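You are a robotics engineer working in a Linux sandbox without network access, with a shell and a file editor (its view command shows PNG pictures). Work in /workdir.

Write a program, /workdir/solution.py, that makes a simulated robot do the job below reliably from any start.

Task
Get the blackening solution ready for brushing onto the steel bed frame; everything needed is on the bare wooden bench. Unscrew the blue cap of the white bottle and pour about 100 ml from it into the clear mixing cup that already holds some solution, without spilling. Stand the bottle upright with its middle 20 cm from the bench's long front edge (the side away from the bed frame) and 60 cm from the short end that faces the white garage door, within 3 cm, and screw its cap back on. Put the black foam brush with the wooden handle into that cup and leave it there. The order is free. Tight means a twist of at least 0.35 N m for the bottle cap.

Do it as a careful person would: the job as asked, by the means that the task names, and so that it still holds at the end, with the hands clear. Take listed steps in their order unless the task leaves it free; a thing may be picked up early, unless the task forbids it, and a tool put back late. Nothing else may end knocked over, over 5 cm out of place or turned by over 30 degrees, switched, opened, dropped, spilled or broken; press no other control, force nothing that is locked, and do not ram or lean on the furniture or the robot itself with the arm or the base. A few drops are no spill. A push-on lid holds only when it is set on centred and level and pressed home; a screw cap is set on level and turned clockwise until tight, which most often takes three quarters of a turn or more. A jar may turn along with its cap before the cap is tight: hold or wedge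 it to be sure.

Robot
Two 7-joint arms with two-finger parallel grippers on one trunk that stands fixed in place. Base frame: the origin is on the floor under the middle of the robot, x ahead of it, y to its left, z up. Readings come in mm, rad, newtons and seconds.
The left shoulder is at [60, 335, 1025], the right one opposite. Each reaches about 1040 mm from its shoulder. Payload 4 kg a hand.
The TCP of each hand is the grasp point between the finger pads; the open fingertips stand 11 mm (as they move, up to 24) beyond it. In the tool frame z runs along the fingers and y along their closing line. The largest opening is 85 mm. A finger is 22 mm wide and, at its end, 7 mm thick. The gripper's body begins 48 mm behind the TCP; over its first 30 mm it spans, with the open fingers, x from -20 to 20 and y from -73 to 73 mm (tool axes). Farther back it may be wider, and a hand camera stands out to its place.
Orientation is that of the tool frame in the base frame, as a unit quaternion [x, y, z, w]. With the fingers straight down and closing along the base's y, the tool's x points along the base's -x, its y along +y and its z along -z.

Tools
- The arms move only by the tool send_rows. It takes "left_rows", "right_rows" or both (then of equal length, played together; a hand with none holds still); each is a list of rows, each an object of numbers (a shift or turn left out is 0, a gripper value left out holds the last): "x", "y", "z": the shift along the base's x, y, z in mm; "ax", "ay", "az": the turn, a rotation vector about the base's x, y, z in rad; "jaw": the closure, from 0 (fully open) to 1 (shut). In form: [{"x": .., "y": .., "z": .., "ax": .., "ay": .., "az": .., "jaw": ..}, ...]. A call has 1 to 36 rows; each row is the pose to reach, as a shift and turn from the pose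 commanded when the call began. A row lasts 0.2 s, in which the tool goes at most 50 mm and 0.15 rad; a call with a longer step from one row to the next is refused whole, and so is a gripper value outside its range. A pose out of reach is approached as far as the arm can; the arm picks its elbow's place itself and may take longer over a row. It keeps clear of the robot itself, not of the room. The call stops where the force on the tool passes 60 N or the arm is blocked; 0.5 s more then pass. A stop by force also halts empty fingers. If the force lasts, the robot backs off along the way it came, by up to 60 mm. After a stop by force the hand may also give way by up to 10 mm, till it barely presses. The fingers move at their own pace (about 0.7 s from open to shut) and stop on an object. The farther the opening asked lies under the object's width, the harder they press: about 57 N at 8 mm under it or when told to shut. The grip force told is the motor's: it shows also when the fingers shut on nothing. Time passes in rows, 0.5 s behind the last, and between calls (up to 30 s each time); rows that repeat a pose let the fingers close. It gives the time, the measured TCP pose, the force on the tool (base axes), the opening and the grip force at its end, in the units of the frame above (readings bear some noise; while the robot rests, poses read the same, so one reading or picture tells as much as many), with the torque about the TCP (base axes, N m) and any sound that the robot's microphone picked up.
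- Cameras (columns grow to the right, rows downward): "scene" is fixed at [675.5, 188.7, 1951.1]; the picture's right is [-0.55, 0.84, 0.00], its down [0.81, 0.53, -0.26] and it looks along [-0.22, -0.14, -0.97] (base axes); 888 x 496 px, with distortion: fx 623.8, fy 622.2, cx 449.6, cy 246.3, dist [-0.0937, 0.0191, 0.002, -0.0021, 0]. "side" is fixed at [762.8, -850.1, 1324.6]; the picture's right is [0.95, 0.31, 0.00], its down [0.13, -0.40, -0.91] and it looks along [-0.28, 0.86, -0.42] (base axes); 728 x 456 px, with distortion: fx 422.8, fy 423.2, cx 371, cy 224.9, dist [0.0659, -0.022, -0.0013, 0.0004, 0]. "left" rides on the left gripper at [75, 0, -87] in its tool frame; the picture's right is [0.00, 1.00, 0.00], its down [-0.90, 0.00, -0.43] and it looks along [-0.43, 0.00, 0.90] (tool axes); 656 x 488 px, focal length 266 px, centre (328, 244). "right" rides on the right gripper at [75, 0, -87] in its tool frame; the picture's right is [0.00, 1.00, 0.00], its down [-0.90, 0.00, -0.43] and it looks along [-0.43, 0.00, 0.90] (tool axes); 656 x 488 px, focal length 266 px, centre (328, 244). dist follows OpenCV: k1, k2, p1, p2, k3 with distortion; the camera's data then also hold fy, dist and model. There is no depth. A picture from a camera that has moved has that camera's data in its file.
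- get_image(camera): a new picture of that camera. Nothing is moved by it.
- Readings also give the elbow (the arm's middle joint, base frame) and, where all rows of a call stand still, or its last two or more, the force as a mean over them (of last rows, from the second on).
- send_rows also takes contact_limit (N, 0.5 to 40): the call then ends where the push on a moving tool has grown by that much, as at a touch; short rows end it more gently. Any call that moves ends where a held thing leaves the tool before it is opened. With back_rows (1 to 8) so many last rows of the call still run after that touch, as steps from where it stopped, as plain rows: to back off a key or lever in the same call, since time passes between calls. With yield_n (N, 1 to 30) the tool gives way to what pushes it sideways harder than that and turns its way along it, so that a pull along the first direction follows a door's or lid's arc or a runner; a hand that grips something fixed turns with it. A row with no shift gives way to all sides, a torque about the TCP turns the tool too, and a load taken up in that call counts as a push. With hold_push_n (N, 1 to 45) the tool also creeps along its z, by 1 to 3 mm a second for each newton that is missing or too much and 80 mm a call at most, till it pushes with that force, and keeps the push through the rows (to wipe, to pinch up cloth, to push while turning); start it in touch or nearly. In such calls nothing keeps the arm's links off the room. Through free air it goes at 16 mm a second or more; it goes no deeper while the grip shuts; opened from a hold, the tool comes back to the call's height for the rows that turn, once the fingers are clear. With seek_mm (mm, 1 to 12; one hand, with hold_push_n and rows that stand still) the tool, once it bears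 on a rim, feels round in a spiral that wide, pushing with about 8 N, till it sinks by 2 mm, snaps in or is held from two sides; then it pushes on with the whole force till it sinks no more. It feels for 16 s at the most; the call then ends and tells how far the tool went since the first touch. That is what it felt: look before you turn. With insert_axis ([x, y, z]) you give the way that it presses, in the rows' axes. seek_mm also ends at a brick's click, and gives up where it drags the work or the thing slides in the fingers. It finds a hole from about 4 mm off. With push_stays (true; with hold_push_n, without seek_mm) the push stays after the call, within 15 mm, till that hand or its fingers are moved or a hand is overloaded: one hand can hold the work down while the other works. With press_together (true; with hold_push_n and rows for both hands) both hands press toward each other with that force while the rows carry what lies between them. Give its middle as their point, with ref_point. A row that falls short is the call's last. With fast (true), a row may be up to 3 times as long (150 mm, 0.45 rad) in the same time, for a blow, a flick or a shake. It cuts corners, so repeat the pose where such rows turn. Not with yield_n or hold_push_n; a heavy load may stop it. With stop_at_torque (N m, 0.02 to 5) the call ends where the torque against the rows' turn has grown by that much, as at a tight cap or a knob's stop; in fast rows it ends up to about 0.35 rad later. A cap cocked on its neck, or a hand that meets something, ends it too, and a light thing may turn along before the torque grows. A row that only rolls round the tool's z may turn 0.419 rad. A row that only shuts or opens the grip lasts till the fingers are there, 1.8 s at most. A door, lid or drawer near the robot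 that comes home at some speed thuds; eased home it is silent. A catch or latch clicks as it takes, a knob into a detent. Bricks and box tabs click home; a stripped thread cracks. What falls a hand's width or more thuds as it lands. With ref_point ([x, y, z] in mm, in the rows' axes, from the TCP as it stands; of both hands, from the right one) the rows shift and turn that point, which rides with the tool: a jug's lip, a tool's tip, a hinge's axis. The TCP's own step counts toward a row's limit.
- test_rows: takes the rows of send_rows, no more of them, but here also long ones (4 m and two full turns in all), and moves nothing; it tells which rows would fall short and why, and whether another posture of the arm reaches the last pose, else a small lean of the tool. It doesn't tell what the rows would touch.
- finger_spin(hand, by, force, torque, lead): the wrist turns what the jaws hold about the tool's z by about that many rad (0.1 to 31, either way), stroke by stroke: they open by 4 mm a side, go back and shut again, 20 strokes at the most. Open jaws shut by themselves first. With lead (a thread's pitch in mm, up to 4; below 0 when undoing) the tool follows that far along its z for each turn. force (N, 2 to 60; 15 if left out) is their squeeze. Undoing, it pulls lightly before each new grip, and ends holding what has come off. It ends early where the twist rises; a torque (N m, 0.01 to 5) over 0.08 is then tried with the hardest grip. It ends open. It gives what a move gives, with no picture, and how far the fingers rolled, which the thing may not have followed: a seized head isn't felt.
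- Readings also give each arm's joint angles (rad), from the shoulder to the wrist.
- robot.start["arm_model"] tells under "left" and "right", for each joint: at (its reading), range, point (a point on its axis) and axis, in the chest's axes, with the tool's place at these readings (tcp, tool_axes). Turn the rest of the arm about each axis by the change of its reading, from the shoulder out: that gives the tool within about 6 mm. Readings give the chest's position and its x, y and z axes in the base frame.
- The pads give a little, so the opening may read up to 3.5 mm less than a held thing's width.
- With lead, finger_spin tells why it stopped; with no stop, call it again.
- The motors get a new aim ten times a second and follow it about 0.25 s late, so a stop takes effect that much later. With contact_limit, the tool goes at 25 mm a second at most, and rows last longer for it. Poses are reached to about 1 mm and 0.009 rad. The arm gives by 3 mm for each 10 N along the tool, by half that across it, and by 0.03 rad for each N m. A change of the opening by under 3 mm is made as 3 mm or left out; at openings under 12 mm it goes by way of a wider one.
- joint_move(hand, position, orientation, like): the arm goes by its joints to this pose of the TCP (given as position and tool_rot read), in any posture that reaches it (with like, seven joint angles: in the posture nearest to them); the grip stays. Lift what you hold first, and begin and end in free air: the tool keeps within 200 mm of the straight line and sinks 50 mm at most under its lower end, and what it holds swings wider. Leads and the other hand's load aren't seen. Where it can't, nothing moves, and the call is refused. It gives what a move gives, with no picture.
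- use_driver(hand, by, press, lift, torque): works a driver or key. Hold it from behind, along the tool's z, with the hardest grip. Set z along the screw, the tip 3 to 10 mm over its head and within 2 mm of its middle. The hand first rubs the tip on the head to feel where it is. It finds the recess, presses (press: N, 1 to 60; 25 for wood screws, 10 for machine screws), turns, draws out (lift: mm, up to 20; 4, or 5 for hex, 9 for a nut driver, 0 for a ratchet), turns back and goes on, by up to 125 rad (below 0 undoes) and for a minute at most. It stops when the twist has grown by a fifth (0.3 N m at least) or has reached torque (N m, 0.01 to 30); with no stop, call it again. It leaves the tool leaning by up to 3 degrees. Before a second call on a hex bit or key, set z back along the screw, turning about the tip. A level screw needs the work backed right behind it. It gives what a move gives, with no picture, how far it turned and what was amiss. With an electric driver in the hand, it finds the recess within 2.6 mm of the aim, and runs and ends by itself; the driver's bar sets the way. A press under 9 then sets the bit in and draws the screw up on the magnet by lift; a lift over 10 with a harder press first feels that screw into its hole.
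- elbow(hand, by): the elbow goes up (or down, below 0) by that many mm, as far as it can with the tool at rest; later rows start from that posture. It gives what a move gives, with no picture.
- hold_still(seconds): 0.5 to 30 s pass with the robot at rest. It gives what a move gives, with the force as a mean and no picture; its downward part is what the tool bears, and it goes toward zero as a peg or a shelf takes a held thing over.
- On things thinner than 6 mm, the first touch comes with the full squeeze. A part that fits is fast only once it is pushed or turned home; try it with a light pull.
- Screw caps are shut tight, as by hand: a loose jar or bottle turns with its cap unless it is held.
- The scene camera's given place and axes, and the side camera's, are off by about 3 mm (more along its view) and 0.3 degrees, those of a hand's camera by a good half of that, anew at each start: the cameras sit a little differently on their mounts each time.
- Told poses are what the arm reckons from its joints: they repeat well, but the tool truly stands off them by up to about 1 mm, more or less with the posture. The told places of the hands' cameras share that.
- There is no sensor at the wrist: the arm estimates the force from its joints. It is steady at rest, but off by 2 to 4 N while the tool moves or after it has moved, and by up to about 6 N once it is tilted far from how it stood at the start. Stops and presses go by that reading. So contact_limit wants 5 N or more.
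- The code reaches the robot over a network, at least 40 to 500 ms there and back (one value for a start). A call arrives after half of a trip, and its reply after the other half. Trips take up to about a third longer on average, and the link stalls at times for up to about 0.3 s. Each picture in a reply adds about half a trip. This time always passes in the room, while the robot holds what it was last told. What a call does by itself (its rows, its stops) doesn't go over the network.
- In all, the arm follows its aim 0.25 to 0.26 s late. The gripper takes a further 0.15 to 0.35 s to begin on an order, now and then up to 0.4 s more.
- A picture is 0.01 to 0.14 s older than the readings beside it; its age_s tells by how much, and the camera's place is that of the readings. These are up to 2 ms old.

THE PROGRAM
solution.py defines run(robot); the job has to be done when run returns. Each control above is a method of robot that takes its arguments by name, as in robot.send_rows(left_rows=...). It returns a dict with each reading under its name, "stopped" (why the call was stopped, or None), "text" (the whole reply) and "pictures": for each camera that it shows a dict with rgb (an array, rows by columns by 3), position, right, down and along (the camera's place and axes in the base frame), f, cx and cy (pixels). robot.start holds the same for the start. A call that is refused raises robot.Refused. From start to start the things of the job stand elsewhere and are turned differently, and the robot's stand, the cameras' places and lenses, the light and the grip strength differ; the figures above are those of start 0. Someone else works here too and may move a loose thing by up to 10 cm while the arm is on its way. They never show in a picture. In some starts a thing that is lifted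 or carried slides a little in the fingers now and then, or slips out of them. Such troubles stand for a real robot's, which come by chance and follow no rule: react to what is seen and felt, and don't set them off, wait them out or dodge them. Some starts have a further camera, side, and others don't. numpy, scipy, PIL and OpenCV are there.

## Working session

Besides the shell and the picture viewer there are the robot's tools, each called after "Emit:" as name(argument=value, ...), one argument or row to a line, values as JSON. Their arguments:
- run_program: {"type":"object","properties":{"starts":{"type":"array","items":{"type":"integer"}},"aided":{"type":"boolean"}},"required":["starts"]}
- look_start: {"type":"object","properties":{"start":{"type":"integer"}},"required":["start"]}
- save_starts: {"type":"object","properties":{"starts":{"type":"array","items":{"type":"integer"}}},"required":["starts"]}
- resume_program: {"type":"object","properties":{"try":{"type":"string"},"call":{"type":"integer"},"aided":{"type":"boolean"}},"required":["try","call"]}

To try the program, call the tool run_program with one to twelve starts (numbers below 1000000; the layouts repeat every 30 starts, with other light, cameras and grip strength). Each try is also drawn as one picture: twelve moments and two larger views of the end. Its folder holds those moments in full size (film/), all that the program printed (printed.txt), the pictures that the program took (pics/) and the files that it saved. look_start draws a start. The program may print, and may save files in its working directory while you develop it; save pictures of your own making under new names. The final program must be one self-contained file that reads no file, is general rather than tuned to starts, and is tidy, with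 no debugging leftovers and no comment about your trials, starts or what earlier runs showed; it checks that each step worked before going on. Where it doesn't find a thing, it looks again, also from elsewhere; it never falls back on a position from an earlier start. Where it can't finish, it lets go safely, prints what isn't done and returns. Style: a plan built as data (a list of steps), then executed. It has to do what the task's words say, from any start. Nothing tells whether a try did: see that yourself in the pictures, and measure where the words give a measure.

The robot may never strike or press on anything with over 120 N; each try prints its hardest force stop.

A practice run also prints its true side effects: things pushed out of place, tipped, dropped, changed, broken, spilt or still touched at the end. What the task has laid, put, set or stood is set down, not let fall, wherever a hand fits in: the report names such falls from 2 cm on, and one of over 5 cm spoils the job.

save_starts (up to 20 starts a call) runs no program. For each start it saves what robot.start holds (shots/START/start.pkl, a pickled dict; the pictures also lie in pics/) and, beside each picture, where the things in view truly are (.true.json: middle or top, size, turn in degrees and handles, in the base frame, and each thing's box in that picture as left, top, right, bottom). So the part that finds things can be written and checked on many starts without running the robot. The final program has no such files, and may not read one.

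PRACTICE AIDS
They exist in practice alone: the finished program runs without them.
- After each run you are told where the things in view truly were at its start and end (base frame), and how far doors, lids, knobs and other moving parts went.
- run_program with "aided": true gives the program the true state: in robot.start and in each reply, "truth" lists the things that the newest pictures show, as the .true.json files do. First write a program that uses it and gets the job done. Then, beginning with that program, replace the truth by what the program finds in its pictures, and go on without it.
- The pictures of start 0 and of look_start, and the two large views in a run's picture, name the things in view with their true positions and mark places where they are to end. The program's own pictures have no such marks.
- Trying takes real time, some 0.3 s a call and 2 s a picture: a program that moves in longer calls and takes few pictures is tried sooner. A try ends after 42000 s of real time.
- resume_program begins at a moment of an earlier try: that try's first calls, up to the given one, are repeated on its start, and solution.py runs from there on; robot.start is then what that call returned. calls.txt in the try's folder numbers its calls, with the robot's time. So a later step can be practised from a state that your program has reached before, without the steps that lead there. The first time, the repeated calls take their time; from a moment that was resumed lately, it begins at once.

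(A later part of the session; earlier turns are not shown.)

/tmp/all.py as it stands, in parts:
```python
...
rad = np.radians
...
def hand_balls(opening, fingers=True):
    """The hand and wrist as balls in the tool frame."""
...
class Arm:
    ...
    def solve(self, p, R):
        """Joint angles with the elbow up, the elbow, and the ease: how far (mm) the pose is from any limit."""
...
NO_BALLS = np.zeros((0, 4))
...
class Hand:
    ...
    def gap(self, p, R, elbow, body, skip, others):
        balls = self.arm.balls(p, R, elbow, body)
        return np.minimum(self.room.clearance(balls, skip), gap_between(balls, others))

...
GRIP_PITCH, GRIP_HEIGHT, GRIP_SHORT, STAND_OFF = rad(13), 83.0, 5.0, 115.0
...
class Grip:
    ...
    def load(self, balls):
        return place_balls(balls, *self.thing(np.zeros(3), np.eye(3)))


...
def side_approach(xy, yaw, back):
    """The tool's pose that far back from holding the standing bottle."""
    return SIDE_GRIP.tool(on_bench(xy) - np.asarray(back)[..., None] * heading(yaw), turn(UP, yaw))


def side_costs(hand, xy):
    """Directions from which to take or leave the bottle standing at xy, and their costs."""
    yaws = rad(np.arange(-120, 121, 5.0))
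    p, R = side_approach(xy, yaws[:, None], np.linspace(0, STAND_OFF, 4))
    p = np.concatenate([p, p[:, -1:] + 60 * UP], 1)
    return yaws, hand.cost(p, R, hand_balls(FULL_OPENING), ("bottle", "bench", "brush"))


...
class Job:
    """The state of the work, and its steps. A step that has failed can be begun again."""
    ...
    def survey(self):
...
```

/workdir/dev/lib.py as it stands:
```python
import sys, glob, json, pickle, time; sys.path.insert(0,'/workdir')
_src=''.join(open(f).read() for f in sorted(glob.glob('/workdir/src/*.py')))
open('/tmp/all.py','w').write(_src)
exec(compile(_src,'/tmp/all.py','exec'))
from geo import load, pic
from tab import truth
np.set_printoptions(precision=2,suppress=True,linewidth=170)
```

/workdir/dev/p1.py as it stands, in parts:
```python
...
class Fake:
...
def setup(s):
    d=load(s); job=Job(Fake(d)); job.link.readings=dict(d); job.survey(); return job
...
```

View /workdir/pics/z.png

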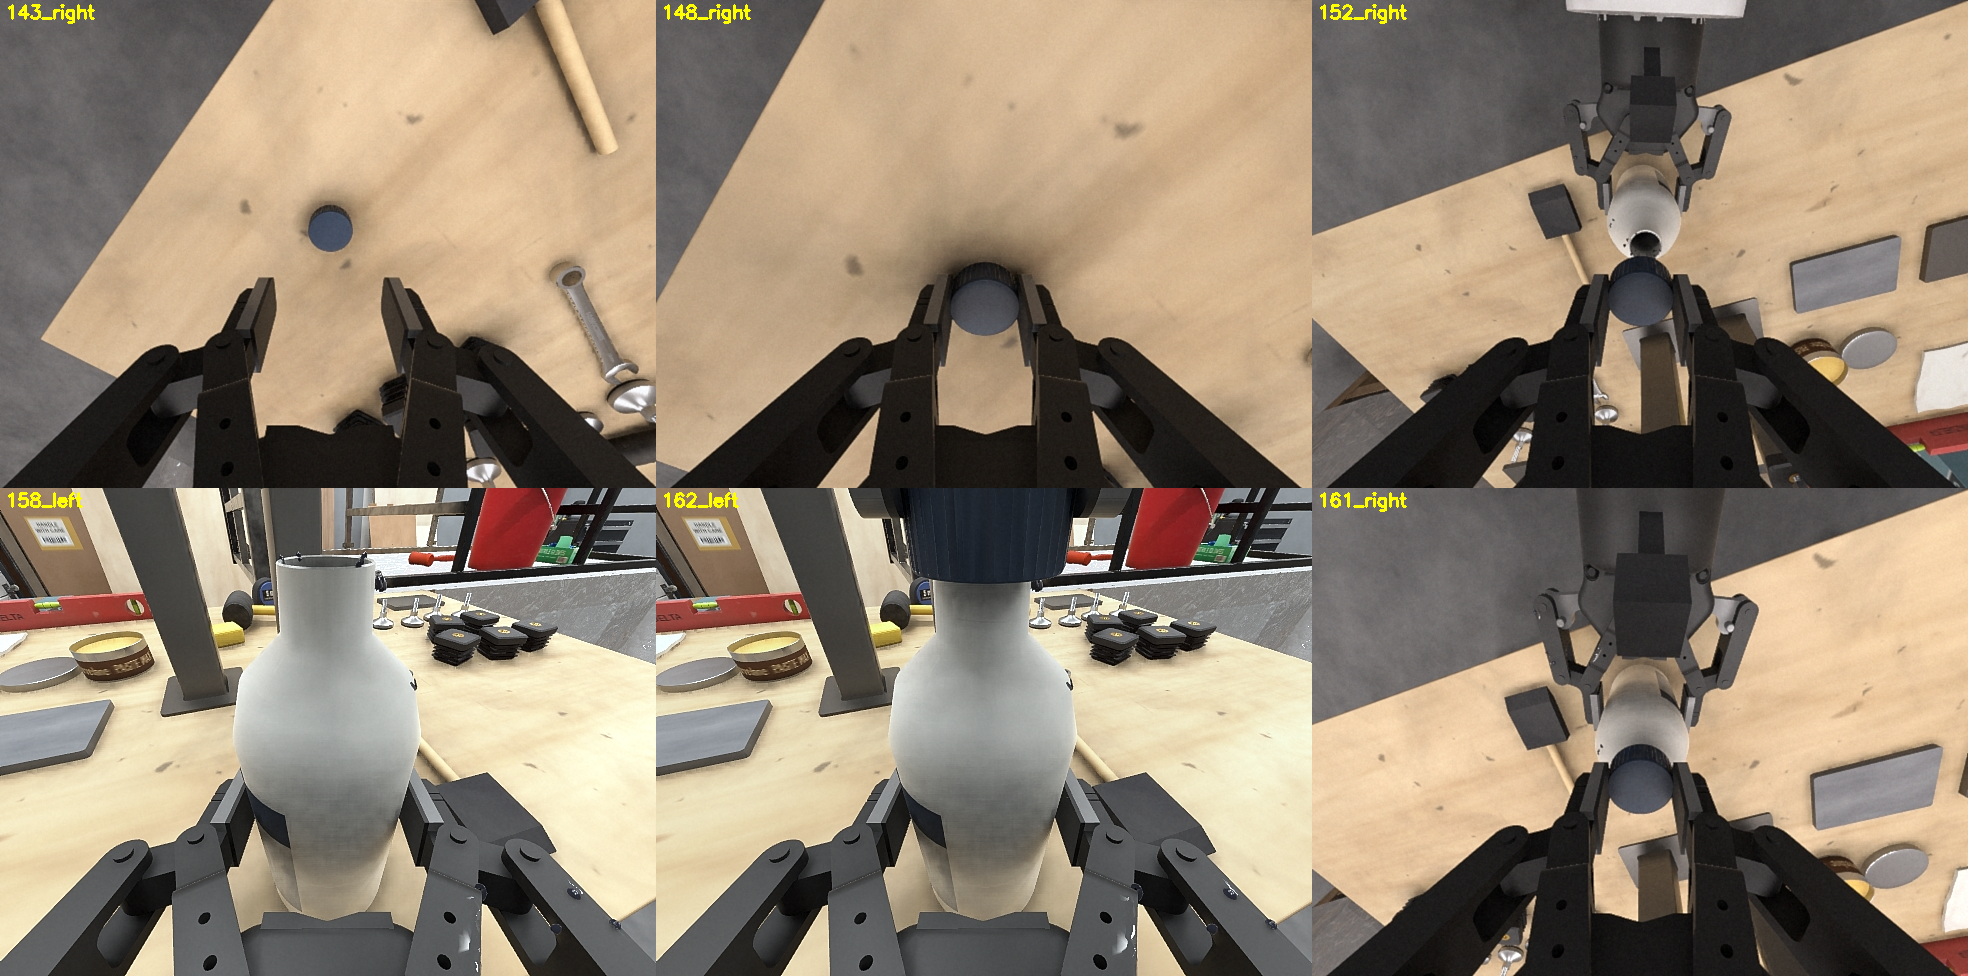

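```bash
cd /workdir && for s in 13 14 15 16 17 19 20 21 22 23; do echo "== $s"; grep -E "tilt" runs/009_start$s/notes.txt | awk '$NF>3 || $NF<-3' | cut -c1-110; done; cat runs/009_start18/notes.txt | cut -c1-200 | head -20
```

```text
== 13
t 147.8 tilt 56.3 holds 502 level 23.39 clear 0.64 cup 0.72 ml 115
t 162.2 tilt 84.8 holds 226 level 28.07 clear 0.51 cup 0.77 ml 24
t 164.5 tilt 84.8 holds 226 level 29.78 clear 0.47 cup 0.77 ml 33
t 171.6 tilt 89.8 holds 145 level 43.32 clear 0.45 cup 0.83 ml 107
t 177.6 tilt 72.7 holds 412 level 39.69 clear 0.58 cup 0.78 ml 87
t 190.9 tilt 73.8 holds 398 level 42.89 clear 0.55 cup 0.78 ml 104
t 195.5 tilt 0.4 holds 531 level 43.16 clear 0.54 cup 0.80 ml 106
== 14
t 141.0 tilt 56.0 holds 502 level 23.39 clear 0.65 cup 0.74 ml 115
t 157.6 tilt 83.2 holds 253 level 25.10 clear 0.54 cup 0.81 ml 9
t 160.2 tilt 83.2 holds 253 level 25.40 clear 0.50 cup 0.79 ml 10
t 168.7 tilt 89.2 holds 155 level 43.19 clear 0.46 cup 0.84 ml 106
t 175.3 tilt 72.3 holds 416 level 39.88 clear 0.55 cup 0.76 ml 88
t 189.6 tilt 72.7 holds 411 level 42.30 clear 0.54 cup 0.76 ml 101
t 194.9 tilt 0.3 holds 531 level 42.49 clear 0.55 cup 0.78 ml 102
== 15
t 152.4 tilt 55.9 holds 503 level 24.69 clear 0.57 cup 0.69 ml 121
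t 164.8 tilt 83.5 holds 248 level 26.35 clear 0.57 cup 0.75 ml 9
t 167.0 tilt 83.4 holds 249 level 27.44 clear 0.53 cup 0.73 ml 14
t 174.7 tilt 89.3 holds 153 level 42.42 clear 0.52 cup 0.71 ml 95
t 179.4 tilt 90.3 holds 137 level 47.38 clear 0.51 cup 0.73 ml 123
t 185.3 tilt 73.2 holds 406 level 45.59 clear 0.50 cup 0.71 ml 113
t 189.7 tilt 0.1 holds 531 level 45.26 clear 0.49 cup 0.71 ml 111
== 16
t 167.2 tilt 55.9 holds 503 level 22.90 clear 0.61 cup 0.68 ml 112
t 187.6 tilt 84.8 holds 225 level 26.54 clear 0.54 cup 0.72 ml 19
t 190.4 tilt 84.8 holds 225 level 27.20 clear 0.49 cup 0.71 ml 22
t 198.9 tilt 90.4 holds 135 level 40.14 clear 0.44 cup 0.75 ml 92
t 205.0 tilt 91.5 holds 118 level 44.43 clear 0.45 cup 0.75 ml 115
t 212.0 tilt 74.6 holds 388 level 41.53 clear 0.54 cup 0.68 ml 99
t 217.6 tilt 0.2 holds 531 level 41.90 clear 0.52 cup 0.71 ml 101
== 17
t 146.0 tilt 55.7 holds 503 level 22.85 clear 0.62 cup 0.69 ml 112
t 159.0 tilt 84.9 holds 224 level 23.59 clear 0.49 cup 0.74 ml 4
t 160.1 tilt 86.5 holds 197 level 28.69 clear 0.45 cup 0.77 ml 30
t 162.3 tilt 86.4 holds 199 level 33.20 clear 0.45 cup 0.76 ml 54
t 168.5 tilt 89.8 holds 144 level 39.79 clear 0.41 cup 0.77 ml 90
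t 173.4 tilt 91.5 holds 119 level 46.40 clear 0.45 cup 0.77 ml 127
t 179.2 tilt 74.3 holds 392 level 44.88 clear 0.55 cup 0.72 ml 118
t 183.7 tilt 0.1 holds 531 level 44.58 clear 0.55 cup 0.71 ml 117
== 19
t 150.8 tilt 55.5 holds 504 level 23.40 clear 0.60 cup 0.73 ml 115
t 173.0 tilt 86.8 holds 193 level 26.97 clear 0.56 cup 0.86 ml 19
t 175.9 tilt 86.8 holds 193 level 28.99 clear 0.57 cup 0.86 ml 29
t 184.4 tilt 91.6 holds 117 level 40.84 clear 0.54 cup 0.86 ml 93
t 190.6 tilt 93.1 holds 95 level 46.33 clear 0.52 cup 0.87 ml 124
t 197.6 tilt 76.1 holds 367 level 43.51 clear 0.51 cup 0.79 ml 108
t 203.2 tilt 0.2 holds 531 level 43.44 clear 0.53 cup 0.77 ml 107
== 20
t 155.2 tilt 55.7 holds 503 level 21.92 clear 0.60 cup 0.72 ml 107
t 171.5 tilt 85.0 holds 223 level 22.87 clear 0.52 cup 0.77 ml 5
t 172.9 tilt 86.5 holds 198 level 27.24 clear 0.51 cup 0.79 ml 27
t 175.3 tilt 86.5 holds 198 level 31.28 clear 0.46 cup 0.80 ml 49
t 182.4 tilt 90.4 holds 136 level 41.12 clear 0.49 cup 0.82 ml 102
t 188.5 tilt 73.3 holds 404 level 37.49 clear 0.54 cup 0.78 ml 82
t 202.4 tilt 74.7 holds 387 level 41.52 clear 0.55 cup 0.80 ml 104
t 207.5 tilt 0.1 holds 531 level 41.64 clear 0.54 cup 0.84 ml 105
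== 21
t 150.9 tilt 55.9 holds 503 level 22.40 clear 0.62 cup 0.69 ml 109
t 166.6 tilt 86.7 holds 194 level 23.29 clear 0.52 cup 0.79 ml 5
t 168.0 tilt 88.6 holds 164 level 24.68 clear 0.51 cup 0.80 ml 12
t 170.3 tilt 88.6 holds 164 level 31.35 clear 0.51 cup 0.80 ml 47
t 177.0 tilt 92.6 holds 103 level 41.62 clear 0.50 cup 0.80 ml 102
t 182.8 tilt 75.5 holds 375 level 38.66 clear 0.59 cup 0.75 ml 86
t 196.2 tilt 76.5 holds 360 level 42.81 clear 0.56 cup 0.74 ml 109
t 201.0 tilt 0.1 holds 531 level 42.70 clear 0.57 cup 0.74 ml 108
== 22
t 152.0 tilt 56.0 holds 503 level 23.10 clear 0.55 cup 0.63 ml 113
t 167.6 tilt 86.5 holds 197 level 25.47 clear 0.54 cup 0.71 ml 12
t 169.9 tilt 86.5 holds 197 level 26.37 clear 0.49 cup 0.70 ml 17
t 177.6 tilt 92.5 holds 104 level 41.13 clear 0.47 cup 0.71 ml 96
t 182.6 tilt 93.5 holds 91 level 45.51 clear 0.47 cup 0.71 ml 120
t 188.4 tilt 76.6 holds 359 level 43.38 clear 0.45 cup 0.66 ml 109
t 193.2 tilt 0.2 holds 531 level 43.27 clear 0.47 cup 0.66 ml 108
== 23
t 159.5 tilt 55.7 holds 503 level 21.59 clear 0.60 cup 0.73 ml 105
t 175.0 tilt 83.5 holds 248 level 22.40 clear 0.54 cup 0.79 ml 4
t 176.4 tilt 85.2 holds 220 level 22.77 clear 0.55 cup 0.80 ml 6
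t 177.9 tilt 86.7 holds 194 level 25.01 clear 0.48 cup 0.80 ml 18
t 180.4 tilt 86.6 holds 196 level 28.04 clear 0.47 cup 0.80 ml 33
t 187.7 tilt 91.4 holds 121 level 43.07 clear 0.43 cup 0.81 ml 115
t 193.9 tilt 74.3 holds 392 level 40.33 clear 0.55 cup 0.76 ml 99
t 198.8 tilt 0.4 holds 531 level 40.38 clear 0.55 cup 0.75 ml 100
t 0 ===== find the bench and the things on it
bench [503.84 551.62] 4.183004898728533e-05
t 0 cup far [568.02  75.79] 0.77
t 0 bottle far [693.08  68.53] 0.79
t 0 brush far [ 627.38 -188.48    0.52] 0.88
t 0 ===== unscrew the cap
right travel [ 365.03 -544.91 1154.9 ] cost 0.21 0.0 0.0 1 [-0.61  0.14 -0.    1.36 -0.    1.64  2.39]
t 6 bottle far [693.1   68.32] 0.79
TROUBLE there is no way to take the bottle
t 6 ===== unscrew the cap
t 6 bottle far [693.1   68.32] 0.79
TROUBLE there is no way to take the bottle
t 6 ===== unscrew the cap
t 6 bottle far [693.1   68.32] 0.79
TROUBLE there is no way to take the bottle
t 6 ===== unscrew the cap
t 6 bottle far [693.1   68.32] 0.79
TROUBLE there is no way to take the bottle
t 6 ===== unscrew the cap
t 6 bottle far [693.1   68.32] 0.79
```

```bash
cd /workdir && for s in 13 14 15 16 17 19 20 21 22 23; do echo "== $s"; grep -E "^held" runs/009_start$s/notes.txt | python -c "
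import sys,re
o=[]
for l in sys.stdin:
    v=re.findall(r'-?\d+\.?\d*',l); v=[float(x) for x in v]
    o.append(('O' if v[-1]>80 else '')+'%.0f,%.0f,%.2f'%(v[0],v[2],v[3]))
print(' | '.join(o))"; grep -E "MOVED|TROUBLE|stopped:.*hand|refused|posture off" runs/009_start$s/notes.txt | grep -v "^spin" | cut -c1-200; done
```

```text
== 13
O-2,-0,0.06 | 2,-2,0.03 | 2,-2,0.03 | O-2,3,-0.03 | 2,1,0.02 | 2,1,0.01 | 2,1,0.00 | -0,-1,-0.01 | 2,-2,-0.01 | 1,-2,-0.01 | -1,-1,-0.01 | 1,-2,-0.02 | 0,-2,-0.03 | 1,-2,-0.02 | 0,-2,-0.00 | -1,-1,-0.02 | O0,-0,0.01 | 5,-2,-0.00 | 5,-2,0.01 | 5,-2,0.03 | 5,-2,0.02
TROUBLE the handle is not between the fingers
MOVED brush [ 654.73 -394.93    0.7 ] [ 625.15 -306.85    0.67]
== 14
O-0,0,0.10 | 2,-1,0.04 | 2,-1,0.02 | 2,-2,0.02 | 2,-2,0.02 | 2,-2,0.02 | 4,-2,0.02 | 3,-1,0.00 | 2,-1,0.01 | 3,-1,0.01 | 2,-1,0.01 | 2,-2,0.01 | 2,-2,0.02 | O-2,-0,-0.00 | 3,-1,0.02 | 2,-1,0.01 | 3,-1,0.02 | 3,-0,0.02
== 15
O-1,0,0.05 | 2,-1,0.03 | 1,-6,0.03 | O1,3,0.05 | 4,2,0.04 | 1,2,-0.00 | 1,2,-0.00 | -3,-3,-0.04 | -2,-3,-0.02 | -6,-8,-0.06 | -6,-8,-0.06 | -6,-8,-0.06 | -7,-8,-0.06 | -6,-8,-0.06 | -6,-8,-0.06 | -10,-13,-0.12 | O-0,1,0.01 | 4,0,-0.00 | 12,2,0.08 | 5,0,0.01 | 5,-0,0.02
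joint_move refused [ 0.43  0.88 -0.04  0.71  0.03  1.54  1.13] [ 0.64  0.74 -0.12  1.04 -0.56  0.33  0.22]
== 16
O-1,1,0.06 | 1,-1,0.03 | 1,-1,0.02 | O-1,2,0.03 | 3,-0,0.01 | 3,-0,0.00 | 3,-0,0.00 | 0,-3,-0.02 | 1,-3,-0.00 | -0,-3,-0.01 | 0,-3,-0.03 | -1,-2,-0.04 | 1,-3,-0.01 | -0,-3,-0.01 | -1,-3,-0.02 | -0,-3,-0.02 | O1,0,0.02 | 7,-1,0.02 | 5,-2,-0.02 | 8,-1,0.02 | 8,-2,0.03
== 17
O-2,0,0.05 | 1,-1,0.03 | 1,-1,0.03 | O-1,3,0.04 | 2,2,0.03 | 2,2,0.01 | 2,2,0.00 | 2,2,0.02 | 2,2,0.01 | 2,2,0.02 | 1,2,0.00 | 2,2,0.01 | 2,3,0.00 | 2,2,0.02 | -0,2,-0.00 | -1,2,-0.01 | O-1,1,0.01 | 4,-0,0.01 | 15,8,0.00 | 6,-0,0.02 | 6,-1,0.01
== 19
O-2,1,0.06 | 2,-1,0.03 | -0,-1,0.01 | -0,-1,0.01 | 0,-1,0.01 | 0,-1,0.01 | 0,0,0.01 | -1,0,0.00 | 0,0,0.00 | 0,-0,-0.00 | -0,0,0.01 | 0,-1,0.01 | -1,-1,0.01 | O-5,1,-0.01 | 8,0,-0.01 | 21,8,-0.00 | 9,-0,0.03 | 7,-5,0.03
right stopped: stopped in row 5 (right hand): the held thing left the tool; the commanded pose is now the measured one [ 469.  -580.2  977.7] [-0.5  0.5 -0.8]
TROUBLE the right hand did not get there (stopped in row 5 (right hand): the held thing left the tool; the commanded pose is now the measured one)
== 20
O-2,6,0.10 | 0,6,-0.04 | 2,5,0.02 | O-3,5,0.04 | 1,4,0.03 | 2,4,0.05 | 2,4,0.06 | -2,-7,-0.05 | -3,-7,-0.07 | -3,-7,-0.06 | -3,-6,-0.06 | -3,-7,-0.06 | -3,-6,-0.06 | -3,-7,-0.06 | -2,-7,-0.06 | -2,-7,-0.06 | O-5,9,-0.00 | 4,8,-0.01 | -11,6,-0.23 | 1,10,-0.07 | -0,10,-0.08
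== 21
O-3,1,0.05 | 1,-0,0.02 | 1,0,0.03 | O-1,2,0.06 | 2,0,0.02 | 1,1,0.00 | 1,1,0.01 | -0,1,0.01 | -1,1,0.01 | 1,1,0.02 | 0,0,0.02 | 0,0,0.02 | 1,0,0.01 | 1,1,0.02 | -0,1,0.01 | -0,1,0.02 | O-2,2,0.07 | 2,1,0.00 | -2,4,-0.19 | 2,0,0.01 | 2,1,0.00
== 22
O-1,-1,0.05 | 3,-2,0.03 | 3,-3,0.04 | O2,-0,0.05 | 3,-3,0.03 | 3,-2,0.01 | 3,-2,0.01 | 3,-2,-0.00 | 3,-2,0.01 | 3,-3,0.01 | 4,-3,0.01 | 2,-2,0.00 | 1,-2,0.01 | 3,-3,0.02 | 3,-2,0.01 | 1,-2,-0.00 | O0,2,0.01 | 5,1,0.01 | 3,9,-0.00 | 6,2,-0.01 | 6,1,0.01
== 23
O-1,0,0.09 | 1,-1,0.04 | 0,-1,0.01 | O0,0,0.04 | 2,-1,0.04 | 2,-1,-0.01 | 2,-1,0.02 | 1,-1,0.01 | 2,-1,0.01 | 2,-0,0.01 | 2,-0,0.01 | 2,0,0.01 | 3,0,0.02 | 2,-0,0.01 | 1,-1,0.01 | O0,2,0.08 | 3,1,0.00 | 7,5,0.01 | 4,0,0.04 | 3,1,0.04
```

View /workdir/runs/009_start18/pics/001_scene.png

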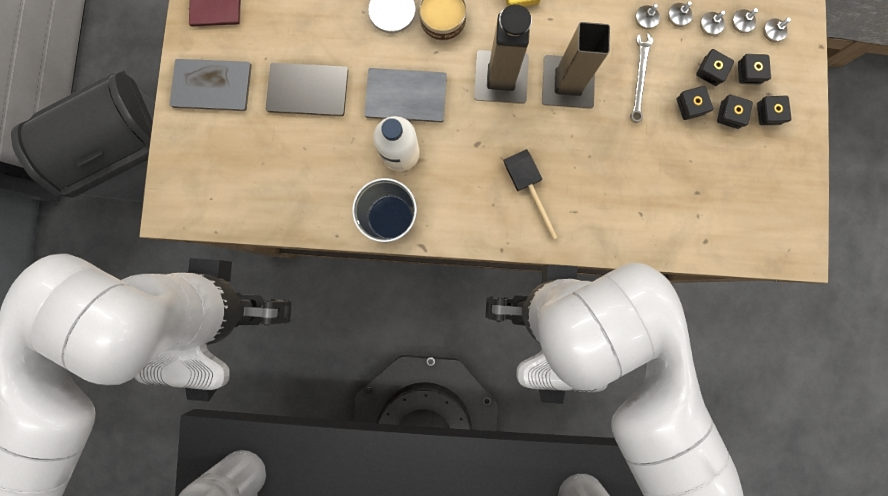

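```bash
cd /workdir && cat dev/p1.py | head -70; python dev/p1.py 18 2>&1 | tail -5; ls runs/009_start18
```

```text
# offline planner test on saved starts
from lib import *
class Fake:
    class Refused(Exception): pass
    def __init__(s,d): s.start=d
    def get_image(s,camera): return {'pictures':s.start['pictures']}
def put(hand,p,R,width=None):
    q,e,_=hand.arm.solve(p,R); r=hand.link.readings
    r[hand.name+'_position']=p; r[hand.name+'_tool_rot']=Rotation.from_matrix(R).as_quat(); r[hand.name+'_joint angles']=q; r[hand.name+'_elbow']=e
    if width is not None: r[hand.name+'_grip_width']=width
def trav(hand,p,R):
    c=hand.plan_travel(p,R); dq=np.abs(np.diff(np.vstack([hand.read('joint angles'),c[3]]),axis=0)).max(1).sum(); put(hand,p,R); return '%.1f(%d,%d,%.1f%s)'%(*c[:3],dq,'v'*(len(c[3])-1))
def park(h):
    rest=h.arm.shoulder + (305, np.sign(h.arm.shoulder[1]) * 215, 130)
    return trav(h,rest,h.upright(rest))
import lib; lib.note=lambda *a:None
def setup(s):
    d=load(s); job=Job(Fake(d)); job.link.readings=dict(d); job.survey(); return job
def hold(job): job.grip=SIDE_GRIP; job.left.load=SIDE_GRIP.load(BOTTLE_BALLS); job.room.bottle=None
if __name__=='__main__':
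  for s in map(int,sys.argv[1:]):
    t=time.time(); job=setup(s); L,Rr=job.hands; room=job.room; out=['%2d'%s]; T=truth(s)
    out+=['err b%.0f c%.0f br%.0f'%tuple(norm(np.array(T[n]['centre'][:2])-getattr(room,k)[:2]) for n,k in (('blackener bottle','bottle'),('mixing cup','cup'),('foam brush','brush')))]
    try:
        out+=[park(Rr)]; yaws,costs=side_costs(L,room.bottle); k=cheapest(costs+np.abs(yaws-rad(-35))/8,'take'); yaw=yaws[k]
        out+=['take %.0f %.1f'%(np.degrees(yaw),costs[k]),trav(L,*side_approach(room.bottle,yaw,STAND_OFF))]
        put(L,*side_approach(room.bottle,yaw,0.),68.5); hold(job); place=job.bottle_place()
        c=work_costs(L,Rr,place[None])[0]; out+=['here %.1f'%c]
        if c>=0.9:
            place,(p,R)=plan_work_spot(L,Rr,job.grip,place); put(L,*side_approach(place[:2],place[3],0.)); out+=['->%d,%d,%d %.1f lift %d'%(*place[:2],np.degrees(place[3]),work_costs(L,Rr,place[None])[0],p[0,2]-883)]
        over=on_bench(place,CAP_TOP+CAP_LOOK); Rr.link.readings['right_grip_width']=52; out+=[trav(Rr,over,Rr.upright(over,0.54))]; Rr.load=CAP_BALLS; put(Rr,over,Rr.upright(over,0),33)
        xy=plan_cap_spot(Rr); out+=['cap %d,%d'%tuple(xy),trav(Rr,on_bench(xy,75),Rr.upright(on_bench(xy,75)))]; Rr.load=NO_BALLS; room.cap=xy; put(Rr,on_bench(xy,107),Rr.R,52)
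        out+=[park(Rr)]
        lib.note=lambda *a:out.append(' '.join(map(str,a[:1])))
        yaw,side,way,watch=plan_pour(L,Rr,job.grip,job.bottle_place(),[]); lib.note=lambda *a:None
        put(L,way[0][-1],way[1][-1]); eye=watch[0]+watch[1]@CAMERA_AT
        out+=['eye %d %d'%(norm(eye[:2]-room.cup),eye[2]-800),trav(Rr,*watch),park(Rr)]
        place,(p,R)=plan_work_spot(L,Rr,job.grip,job.bottle_place()); put(L,*side_approach(place[:2],place[3],0.)); out+=['\n      ->%d,%d,%d %.1f'%(*place[:2],np.degrees(place[3]),work_costs(L,Rr,place[None])[0])]
        over=on_bench(xy,CAP_HEIGHT+2+CAP_LOOK); out+=[trav(Rr,over,Rr.upright(over,0.54))]; put(Rr,over,Rr.upright(over,-2.6),33); Rr.load=CAP_BALLS; room.cap=None
        over=on_bench(place,CAP_TOP+CAP_LOOK); out+=[trav(Rr,over,Rr.upright(over,WRIST_END))]; Rr.load=NO_BALLS; out+=[park(Rr)]
        goal=room.bench.point(200.,600.); yaws,costs=side_costs(L,goal); ends=np.c_[np.tile(goal,(len(yaws),1)),0*yaws,yaws]
        e,(p,R)=best_carry(L,job.grip,place,ends,costs+np.abs(yaws-place[3])/8,'goal'); out+=['goal gap %d yaw %d lift %d'%(standing_gap(room,goal),np.degrees(e[3]),p[0,2]-883)]
        job.grip=None; L.load=NO_BALLS; room.bottle=goal; put(L,*side_approach(goal,e[3],STAND_OFF),85); out+=[park(L)]
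        lib.note=lambda *a:out.append(' '.join(map(str,a[:2])))
        for _ in range(2):
            hand,grip,stop=plan_pick(job.hands,room.brush)
            if stop is None: break
            p,R=grip.tool(*lying(room.brush)); put(hand,p+40*UP,R,11); hand.load=grip.load(BRUSH_BALLS); room.brush=None
            p,R=grip.tool(*lying(stop)); out+=['relay',trav(hand,p+50*UP,R)]; hand.load=NO_BALLS; room.brush=stop; put(hand,p-100*R[:,2],R,64); out+=[park(hand)]
        lib.note=lambda *a:None
        p,R=grip.tool(*lying(room.brush)); out+=[trav(hand,p-100*R[:,2],R)]; put(hand,p+40*UP,R,11); hand.load=grip.load(BRUSH_BALLS); room.brush=None
        c,yaw,lean=(v[0] for v in plan_dip(hand,grip[None])); out+=['dip %.1f %d %d'%(c,np.degrees(yaw),np.degrees(lean)),trav(hand,*dip_poses(grip,room.cup,yaw,lean,HIGH_CARRY))]
        hand.load=NO_BALLS; room.dipped=True; p,R=dip_poses(grip,room.cup,yaw,lean,0); put(hand,backing_away(p,R)[-1],R,64); out+=[park(hand)]
    except Trouble as e: out+=['TROUBLE',str(e)]
    print(*out,'t%.0f'%(time.time()-t),flush=True)
18 err b8 c7 br7 0.2(0,0,0.6) take -95 0.9 1.0(0,110,3.9) here inf ->598,-338,-65 0.0 lift 50 0.3(0,50,1.9) cap 623,-628 0.5(50,50,0.5) 0.2(0,0,0.8) pour plan cost 0.34 yaw -59 side 1 eye 100 277 0.4(0,50,1.6) 0.4(50,0,0.9) 
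      ->578,-98,-5 0.1 0.2(0,0,1.1) 0.9(0,50,5.2) 0.3(0,0,1.0) goal gap 30 yaw 35 lift 26 1.0(110,0,3.2) brush direct 0.18 right 0.6(0,0,5.1) dip 0.1 192 0 1.1(180,50,3.6) 0.6(50,0,2.7) t5
calls.txt
film
film.png
notes.txt
pics
printed.txt
solution.py
```

```bash
cd /workdir && cat geo.py; cat > dev/p6.py <<'E'
from p1 import *
job=setup(18); L,R=job.hands; room=job.room
print(room.bottle,room.cup)
for b,c in (((693.1,68.3),(568,75.8)),(room.bottle,room.cup)):
    room.bottle=np.array(b);room.cup=np.array(c)
    yaws=rad(np.arange(-130,-60,5.))
    p,Rr=side_approach(room.bottle,yaws[:,None],np.linspace(0,STAND_OFF,4))
    Rr=np.broadcast_to(Rr,p.shape+(3,))
    q,e,ease=L.arm.solve(p,Rr)
    g=L.gap(p,Rr,e,hand_balls(85),("bottle","bench","brush"),NO_BALLS)
    g2=L.gap(p,Rr,e,hand_balls(85),("bottle","bench","brush","cup"),NO_BALLS)
    for i,y in enumerate(yaws): print(round(np.degrees(y)),ease[i],g[i],g2[i],q[i,0])
E
cd dev && python p6.py
```

```text
import numpy as np, cv2, pickle
def load(s): return pickle.load(open(f'/workdir/shots/{s}/start.pkl','rb'))
def KD(p):
    K=np.array([[p['f'],0,p['cx']],[0,p.get('fy',p['f']),p['cy']],[0,0,1.]])
    return K,np.array(p.get('dist',np.zeros(5)),float)
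def ray(p,uv):
    K,D=KD(p)
    n=cv2.undistortPoints(np.array(uv,float).reshape(-1,1,2),K,D).reshape(-1,2)
    R=np.array([p['right'],p['down'],p['along']])
    return np.c_[n,np.ones(len(n))]@R
def onz(p,uv,z):
    r=ray(p,uv); o=np.array(p['position'])
    return o+r*((z-o[2])/r[:,2])[:,None]
import json
def pic(path):
    p=json.load(open(path+'.json')); p={k:(np.array(v) if isinstance(v,list) else v) for k,v in p.items()}
    p['rgb']=cv2.imread(path+'.png')[...,::-1].copy(); return p
def proj(p,X):
    K,D=KD(p); R=np.array([p['right'],p['down'],p['along']])
    c=(np.asarray(X,float).reshape(-1,3)-p['position'])@R.T
    return cv2.projectPoints(c,np.zeros(3),np.zeros(3),K,D)[0].reshape(np.shape(X)[:-1]+(2,))
[693.07  68.52] [567.97  75.83]
-130 [-147.6  -183.78 -221.46 -260.53] [27.82 22.56 20.94  3.51] [27.82 22.56 20.94  3.51] [ 0.03  1.66  0.    0.    1.92 -2.19 -1.29]
-125 [-115.35 -148.48 -183.34 -219.77] [25.37 21.9  21.9  21.9 ] [30.52 21.9  21.9  21.9 ] [ 0.01  1.66  0.    0.    1.9  -2.12 -1.32]
-120 [ -81.56 -111.44 -143.26 -176.88] [22.29 21.9  21.9  21.9 ] [29.57 21.9  21.9  21.9 ] [-0.    1.66  0.    0.    1.88 -2.06 -1.34]
-115 [ -46.37  -72.78 -101.37 -131.97] [19.56 22.5  21.9  21.9 ] [30.3 22.5 21.9 21.9] [-0.02  1.67  0.    0.    1.86 -1.99 -1.36]
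-110 [ -9.93 -32.65 -57.79 -85.18] [17.22 25.26 22.42 21.9 ] [33.35 25.26 22.42 21.9 ] [-0.04  1.67  0.    0.    1.85 -1.92 -1.38]
-105 [ 27.61   8.79 -12.68 -36.66] [15.32 30.73 26.23 23.24] [37.95 30.73 26.23 23.24] [-0.05  1.48  0.    0.45  1.9  -1.77 -1.14]
-100 [57.68 48.55 33.78 13.44] [13.92 29.86 34.3  30.55] [43.85 38.45 34.3  30.55] [-0.06  1.38  0.    0.7   1.88 -1.66 -1.02]
-95 [72.26 64.38 55.95 46.81] [10.6  24.63 45.24 42.8 ] [50.77 47.68 45.24 42.8 ] [-0.07  1.3   0.    0.89  1.84 -1.56 -0.93]
-90 [85.24 78.17 70.75 62.88] [ 4.24 19.59 40.74 58.  ] [58.51 57.98 57.99 58.  ] [-0.07  1.24  0.    1.05  1.79 -1.47 -0.85]
-85 [96.81 90.33 83.65 76.66] [-1.88 14.82 32.82 60.24] [61.64 64.85 60.69 61.66] [-0.07  1.19  0.    1.19  1.72 -1.4  -0.78]
-80 [106.96 100.92  94.82  88.56] [-7.65 10.39 24.81 50.6 ] [63.28 66.36 64.58 67.37] [-0.07  1.15  0.    1.31  1.63 -1.33 -0.7 ]
-75 [115.59 109.83 104.19  98.56] [-12.91   2.66  16.76  40.73] [65.32 68.57 69.8  74.84] [-0.06  1.11  0.    1.43  1.54 -1.27 -0.62]
-70 [122.56 116.9  111.57 106.47] [-17.5   -6.44   8.73  30.67] [67.88 71.69 76.21 81.96] [-0.05  1.08  0.    1.54  1.43 -1.22 -0.54]
-65 [127.73 121.92 116.69 111.96] [-21.19 -15.54   0.79  20.42] [70.82 74.65 83.61 89.77] [-0.03  1.05  0.    1.64  1.3  -1.19 -0.45]
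-130 [-147.55 -183.74 -221.44 -260.52] [27.9  22.53 20.97  3.64] [27.9  22.53 20.97  3.64] [ 0.03  1.66  0.    0.    1.92 -2.19 -1.29]
-125 [-115.31 -148.45 -183.32 -219.77] [25.42 21.9  21.9  21.9 ] [30.47 21.9  21.9  21.9 ] [ 0.01  1.66  0.    0.    1.9  -2.13 -1.32]
-120 [ -81.52 -111.42 -143.25 -176.88] [22.34 21.9  21.9  21.9 ] [29.49 21.9  21.9  21.9 ] [-0.    1.66  0.    0.    1.88 -2.06 -1.34]
-115 [ -46.34  -72.77 -101.36 -131.98] [19.6  22.51 21.9  21.9 ] [30.23 22.51 21.9  21.9 ] [-0.02  1.67  0.    0.    1.86 -1.99 -1.36]
-110 [ -9.9  -32.64 -57.79 -85.2 ] [17.25 25.27 22.43 21.9 ] [33.32 25.27 22.43 21.9 ] [-0.04  1.67  0.    0.    1.85 -1.92 -1.38]
-105 [ 27.63   8.8  -12.69 -36.68] [15.34 30.75 26.24 23.25] [37.92 30.75 26.24 23.25] [-0.05  1.48  0.    0.45  1.9  -1.77 -1.14]
-100 [57.64 48.51 33.76 13.41] [13.93 29.95 34.32 30.56] [43.82 38.47 34.32 30.56] [-0.06  1.38  0.    0.7   1.88 -1.66 -1.02]
-95 [72.22 64.34 55.91 46.77] [10.7  24.72 45.26 42.82] [50.78 47.7  45.26 42.82] [-0.07  1.3   0.    0.89  1.84 -1.56 -0.93]
-90 [85.21 78.13 70.71 62.84] [ 4.35 19.67 40.87 58.03] [58.52 58.   58.01 58.03] [-0.07  1.24  0.    1.05  1.79 -1.47 -0.85]
-85 [96.78 90.3  83.61 76.62] [-1.78 14.89 32.95 60.4 ] [61.65 64.85 60.7  61.67] [-0.07  1.19  0.    1.19  1.72 -1.4  -0.78]
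-80 [106.93 100.88  94.78  88.52] [-7.56 10.46 24.94 50.76] [63.29 66.31 64.59 67.38] [-0.07  1.15  0.    1.31  1.63 -1.33 -0.7 ]
-75 [115.56 109.8  104.16  98.52] [-12.83   2.81  16.89  40.9 ] [65.33 68.52 69.82 74.85] [-0.06  1.11  0.    1.43  1.54 -1.27 -0.62]
-70 [122.53 116.87 111.54 106.44] [-17.43  -6.29   8.86  30.84] [67.9  71.71 76.22 81.98] [-0.05  1.08  0.    1.54  1.43 -1.23 -0.54]
-65 [127.7  121.89 116.67 111.94] [-21.14 -15.39   0.92  20.59] [70.85 74.66 83.55 89.79] [-0.03  1.05  0.    1.64  1.3  -1.19 -0.45]
```

```bash
cd /workdir && ls runs/009_start18/pics | head -30 | tr '\n' ' '; cat > dev/p6.py <<'E'
from p1 import *
d=load(18); P='/workdir/runs/009_start18/pics/'
d['pictures']={'scene':pic(P+'001_scene'),'left':pic(P+'002_left'),'right':pic(P+'003_right')}
job=Job(Fake(d)); job.link.readings=dict(d); job.survey()
job2=setup(18)
for j in (job,job2):
    L,R=j.hands; room=j.room
    yaws=rad(np.arange(-105,-80,5.))
    p,Rr=side_approach(room.bottle,yaws[:,None],np.linspace(0,STAND_OFF,4))
    Rr=np.broadcast_to(Rr,p.shape+(3,))
    q,e,ease=L.arm.solve(p,Rr)
    g=L.gap(p,Rr,e,hand_balls(85),("bottle","bench","brush"),NO_BALLS)
    g2=L.gap(p,Rr,e,hand_balls(85),("bottle","bench","brush","cup"),NO_BALLS)
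    for i,y in enumerate(yaws): print(round(np.degrees(y)),ease[i],g[i],g2[i],q[i,0])
    print(side_costs(L,room.bottle)[1][:8])
im=np.vstack([cv2.resize(np.uint8(j.room.heights)[::-1],None,fx=6,fy=6,interpolation=cv2.INTER_NEAREST) for j in (job,job2)])
cv2.imwrite('/workdir/pics/z.png',cv2.applyColorMap(im,cv2.COLORMAP_JET))
E
cd dev && python p6.py
```

```text
000_left.json 000_left.png 000_right.json 000_right.png 000_scene.json 000_scene.png 000_side.json 000_side.png 001_scene.json 001_scene.png 002_left.json 002_left.png 003_right.json 003_right.png 006_scene.json 006_scene.png 007_left.json 007_left.png 008_right.json 008_right.png 009_scene.json 009_scene.png 010_scene.json 010_scene.png 011_left.json 011_left.png 012_right.json 012_right.png 013_scene.json 013_scene.png -105 [ 27.63   8.79 -12.7  -36.69] [ 14.69 -20.27 -39.59 -34.85] [ 14.69 -20.27 -39.59 -34.85] [-0.05  1.48  0.    0.45  1.9  -1.77 -1.14]
-100 [57.64 48.51 33.76 13.4 ] [ 11.19 -25.69 -48.76 -47.95] [ 11.19 -25.69 -48.76 -47.95] [-0.06  1.38  0.    0.7   1.88 -1.66 -1.02]
-95 [72.22 64.33 55.91 46.77] [ 10.69 -11.18 -23.32 -17.13] [ 18.6  -11.18 -23.32 -17.13] [-0.07  1.3   0.    0.89  1.84 -1.56 -0.93]
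-90 [85.21 78.13 70.7  62.83] [ 4.33 14.29  9.08 16.03] [34.81 14.29  9.08 16.03] [-0.07  1.24  0.    1.05  1.79 -1.47 -0.85]
-85 [96.78 90.29 83.6  76.62] [-1.8  14.86 32.95 49.33] [56.3  42.87 42.08 49.33] [-0.07  1.19  0.    1.19  1.72 -1.4  -0.78]
[inf inf inf inf inf inf inf inf]
-105 [ 27.63   8.8  -12.69 -36.68] [15.34 30.75 26.24 23.25] [37.92 30.75 26.24 23.25] [-0.05  1.48  0.    0.45  1.9  -1.77 -1.14]
-100 [57.64 48.51 33.76 13.41] [13.93 29.95 34.32 30.56] [43.82 38.47 34.32 30.56] [-0.06  1.38  0.    0.7   1.88 -1.66 -1.02]
-95 [72.22 64.34 55.91 46.77] [10.7  24.72 45.26 42.82] [50.78 47.7  45.26 42.82] [-0.07  1.3   0.    0.89  1.84 -1.56 -0.93]
-90 [85.21 78.13 70.71 62.84] [ 4.35 19.67 40.87 58.03] [58.52 58.   58.01 58.03] [-0.07  1.24  0.    1.05  1.79 -1.47 -0.85]
-85 [96.78 90.3  83.61 76.62] [-1.78 14.89 32.95 60.4 ] [61.65 64.85 60.7  61.67] [-0.07  1.19  0.    1.19  1.72 -1.4  -0.78]
[ inf  inf  inf  inf 1.44 0.88  inf  inf]
```

View /workdir/pics/z.png

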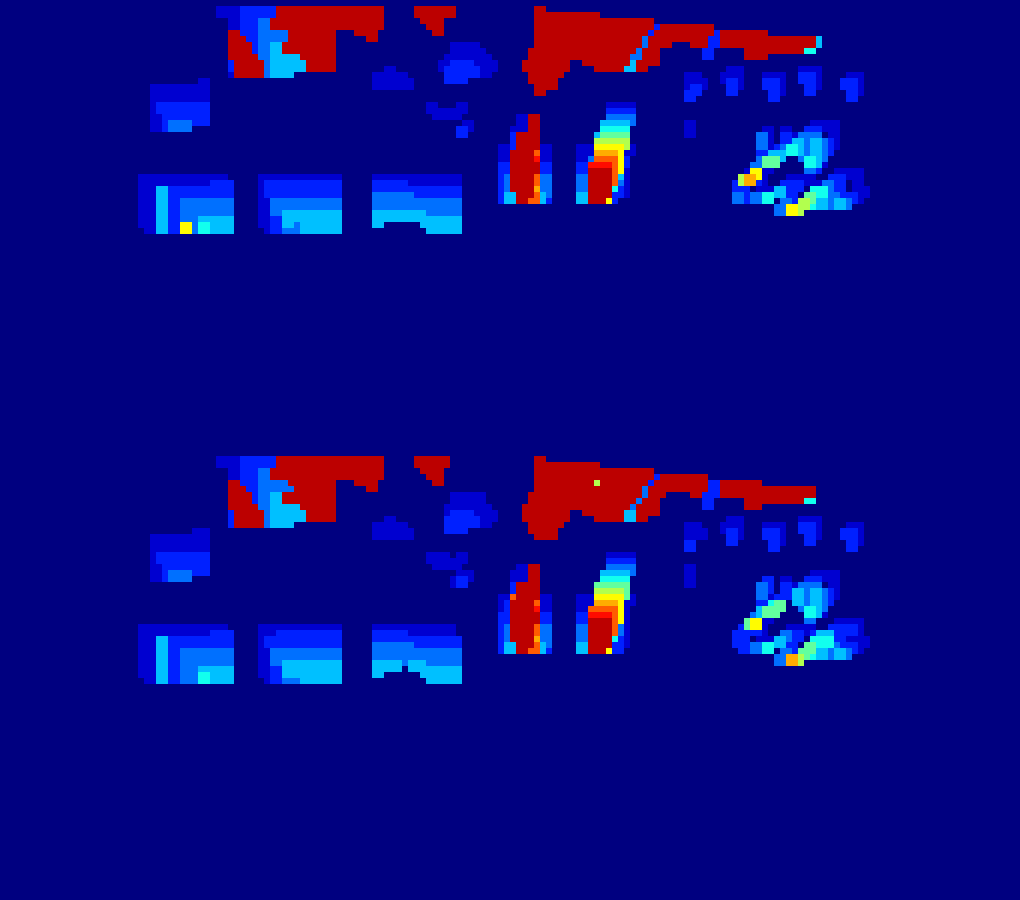

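```bash
cd /workdir && ls shots/12 shots/12/pics; python - <<'E'
import json,glob
for f in glob.glob('/workdir/shots/12/pics/*scene.true.json'):
    d=json.load(open(f)); print(json.dumps(d)[:2500])
E
ls runs; ls runs/00[3-6]*/pics | grep true | head
```

```text
shots/12:
pics
start.pkl

shots/12/pics:
000_left.json
000_left.png
000_left.true.json
000_right.json
000_right.png
000_right.true.json
000_scene.json
000_scene.png
000_scene.true.json
000_side.json
000_side.png
000_side.true.json
{"time_s": 0.0, "things": [{"name": "blackener bottle", "centre": [757.0, 12.0, 884.0], "size": [72.0, 72.0, 168.0], "yaw": 86.0, "tilt": 0, "foot_top_z": [800.0, 968.0], "box": [345, 326, 394, 378]}, {"name": "mixing cup", "centre": [695.0, 415.0, 862.0], "size": [101.0, 98.0, 124.0], "yaw": -42.0, "tilt": 0, "foot_top_z": [800.0, 924.0], "box": [573, 361, 643, 428]}, {"name": "bare bench top", "top": [955.0, -115.0, 800.0], "size": [1290.0, 760.0], "yaw": -90.0}, {"name": "foam brush", "centre": [683.0, -314.0, 808.0], "size": [175.0, 50.0, 16.0], "yaw": 177.0, "tilt": 0, "foot_top_z": [800.0, 816.0], "box": [209, 221, 265, 307]}, {"name": "bottle cap", "centre": [757.0, 12.0, 963.0], "size": [33.0, 33.0, 16.0], "yaw": 86.0, "tilt": 0, "foot_top_z": [955.0, 971.0], "box": [352, 332, 374, 355]}]}
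003_start4
004_start0
005_start0
006_start0
006_start3
007_start0
007_start1
007_start10
007_start11
007_start2
007_start3
007_start4
007_start5
007_start6
007_start7
007_start8
007_start9
008_start0
008_start1
008_start7
008_start8
009_start12
009_start13
009_start14
009_start15
009_start16
009_start17
009_start18
009_start19
009_start20
009_start21
009_start22
009_start23
```

```bash
cd /workdir && grep -n "right" runs/009_start20/notes.txt | head -3; ls runs/009_start20/pics | grep -v json | tr '\n' ' '
```

```text
7:right travel [ 364.93 -544.81 1154.8 ] cost 0.31 0.0 0.0 1 [-0.61  0.14 -0.    1.36 -0.    1.64  2.39]
23:right travel [ 577.22  -50.17 1062.  ] cost 0.44 0.0 0.0 1 [ 0.5   0.71 -0.    0.77 -0.    1.66  0.55]
28:right travel [ 622.75 -379.25  875.  ] cost 0.53 50.0 50.0 1 [-0.09  0.7  -0.    1.23 -0.    1.21  2.39]
000_left.png 000_right.png 000_scene.png 000_side.png 001_scene.png 002_left.png 003_right.png 007_scene.png 013_left.png 015_left.png 018_left.png 020_left.png 021_scene.png 024_left.png 031_left.png 033_left.png 034_left.png 039_right.png 041_right.png 048_left.png 053_right.png 059_right.png 061_left.png 062_scene.png 067_left.png 072_left.png 073_right.png 075_left.png 076_right.png 078_right.png 080_right.png 082_right.png 084_right.png 086_right.png 088_right.png 091_right.png 093_right.png 095_right.png 097_right.png 099_right.png 101_right.png 104_left.png 105_right.png 108_left.png 109_right.png 113_left.png 114_right.png 121_left.png 122_right.png 124_right.png 125_left.png 126_scene.png 132_left.png 137_left.png 140_left.png 141_scene.png 144_right.png 146_right.png 151_right.png 155_right.png 158_right.png 161_left.png 164_right.png 165_left.png 172_left.png 174_left.png 175_scene.png 178_left.png 183_left.png 188_scene.png 189_scene.png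 192_right.png 195_right.png 203_scene.png 204_right.png 206_scene.png 210_right.png 214_scene.png 215_scene.png 
```

```bash
cd /workdir && python - <<'E'
import cv2,numpy as np
rows=[]
for s,ids in ((20,(53,151,155,158,164)),(12,(53,148,152,154,161))):
    ims=[]
    for i in ids:
        im=cv2.imread(f'runs/009_start{s}/pics/{i:03d}_right.png')[215:365,268:388]
        im=cv2.resize((255*(im/255.)**0.6).astype(np.uint8),None,fx=3.2,fy=3.2,interpolation=cv2.INTER_CUBIC)
        for y in range(0,480,32): cv2.line(im,(0,y),(12,y),(0,255,255),1)
        cv2.putText(im,f'{s}/{i}',(15,18),0,0.6,(0,0,255),2); ims.append(im)
    rows.append(np.hstack(ims))
cv2.imwrite('pics/z.png',np.vstack(rows))
E
```

```text
(no output)
```

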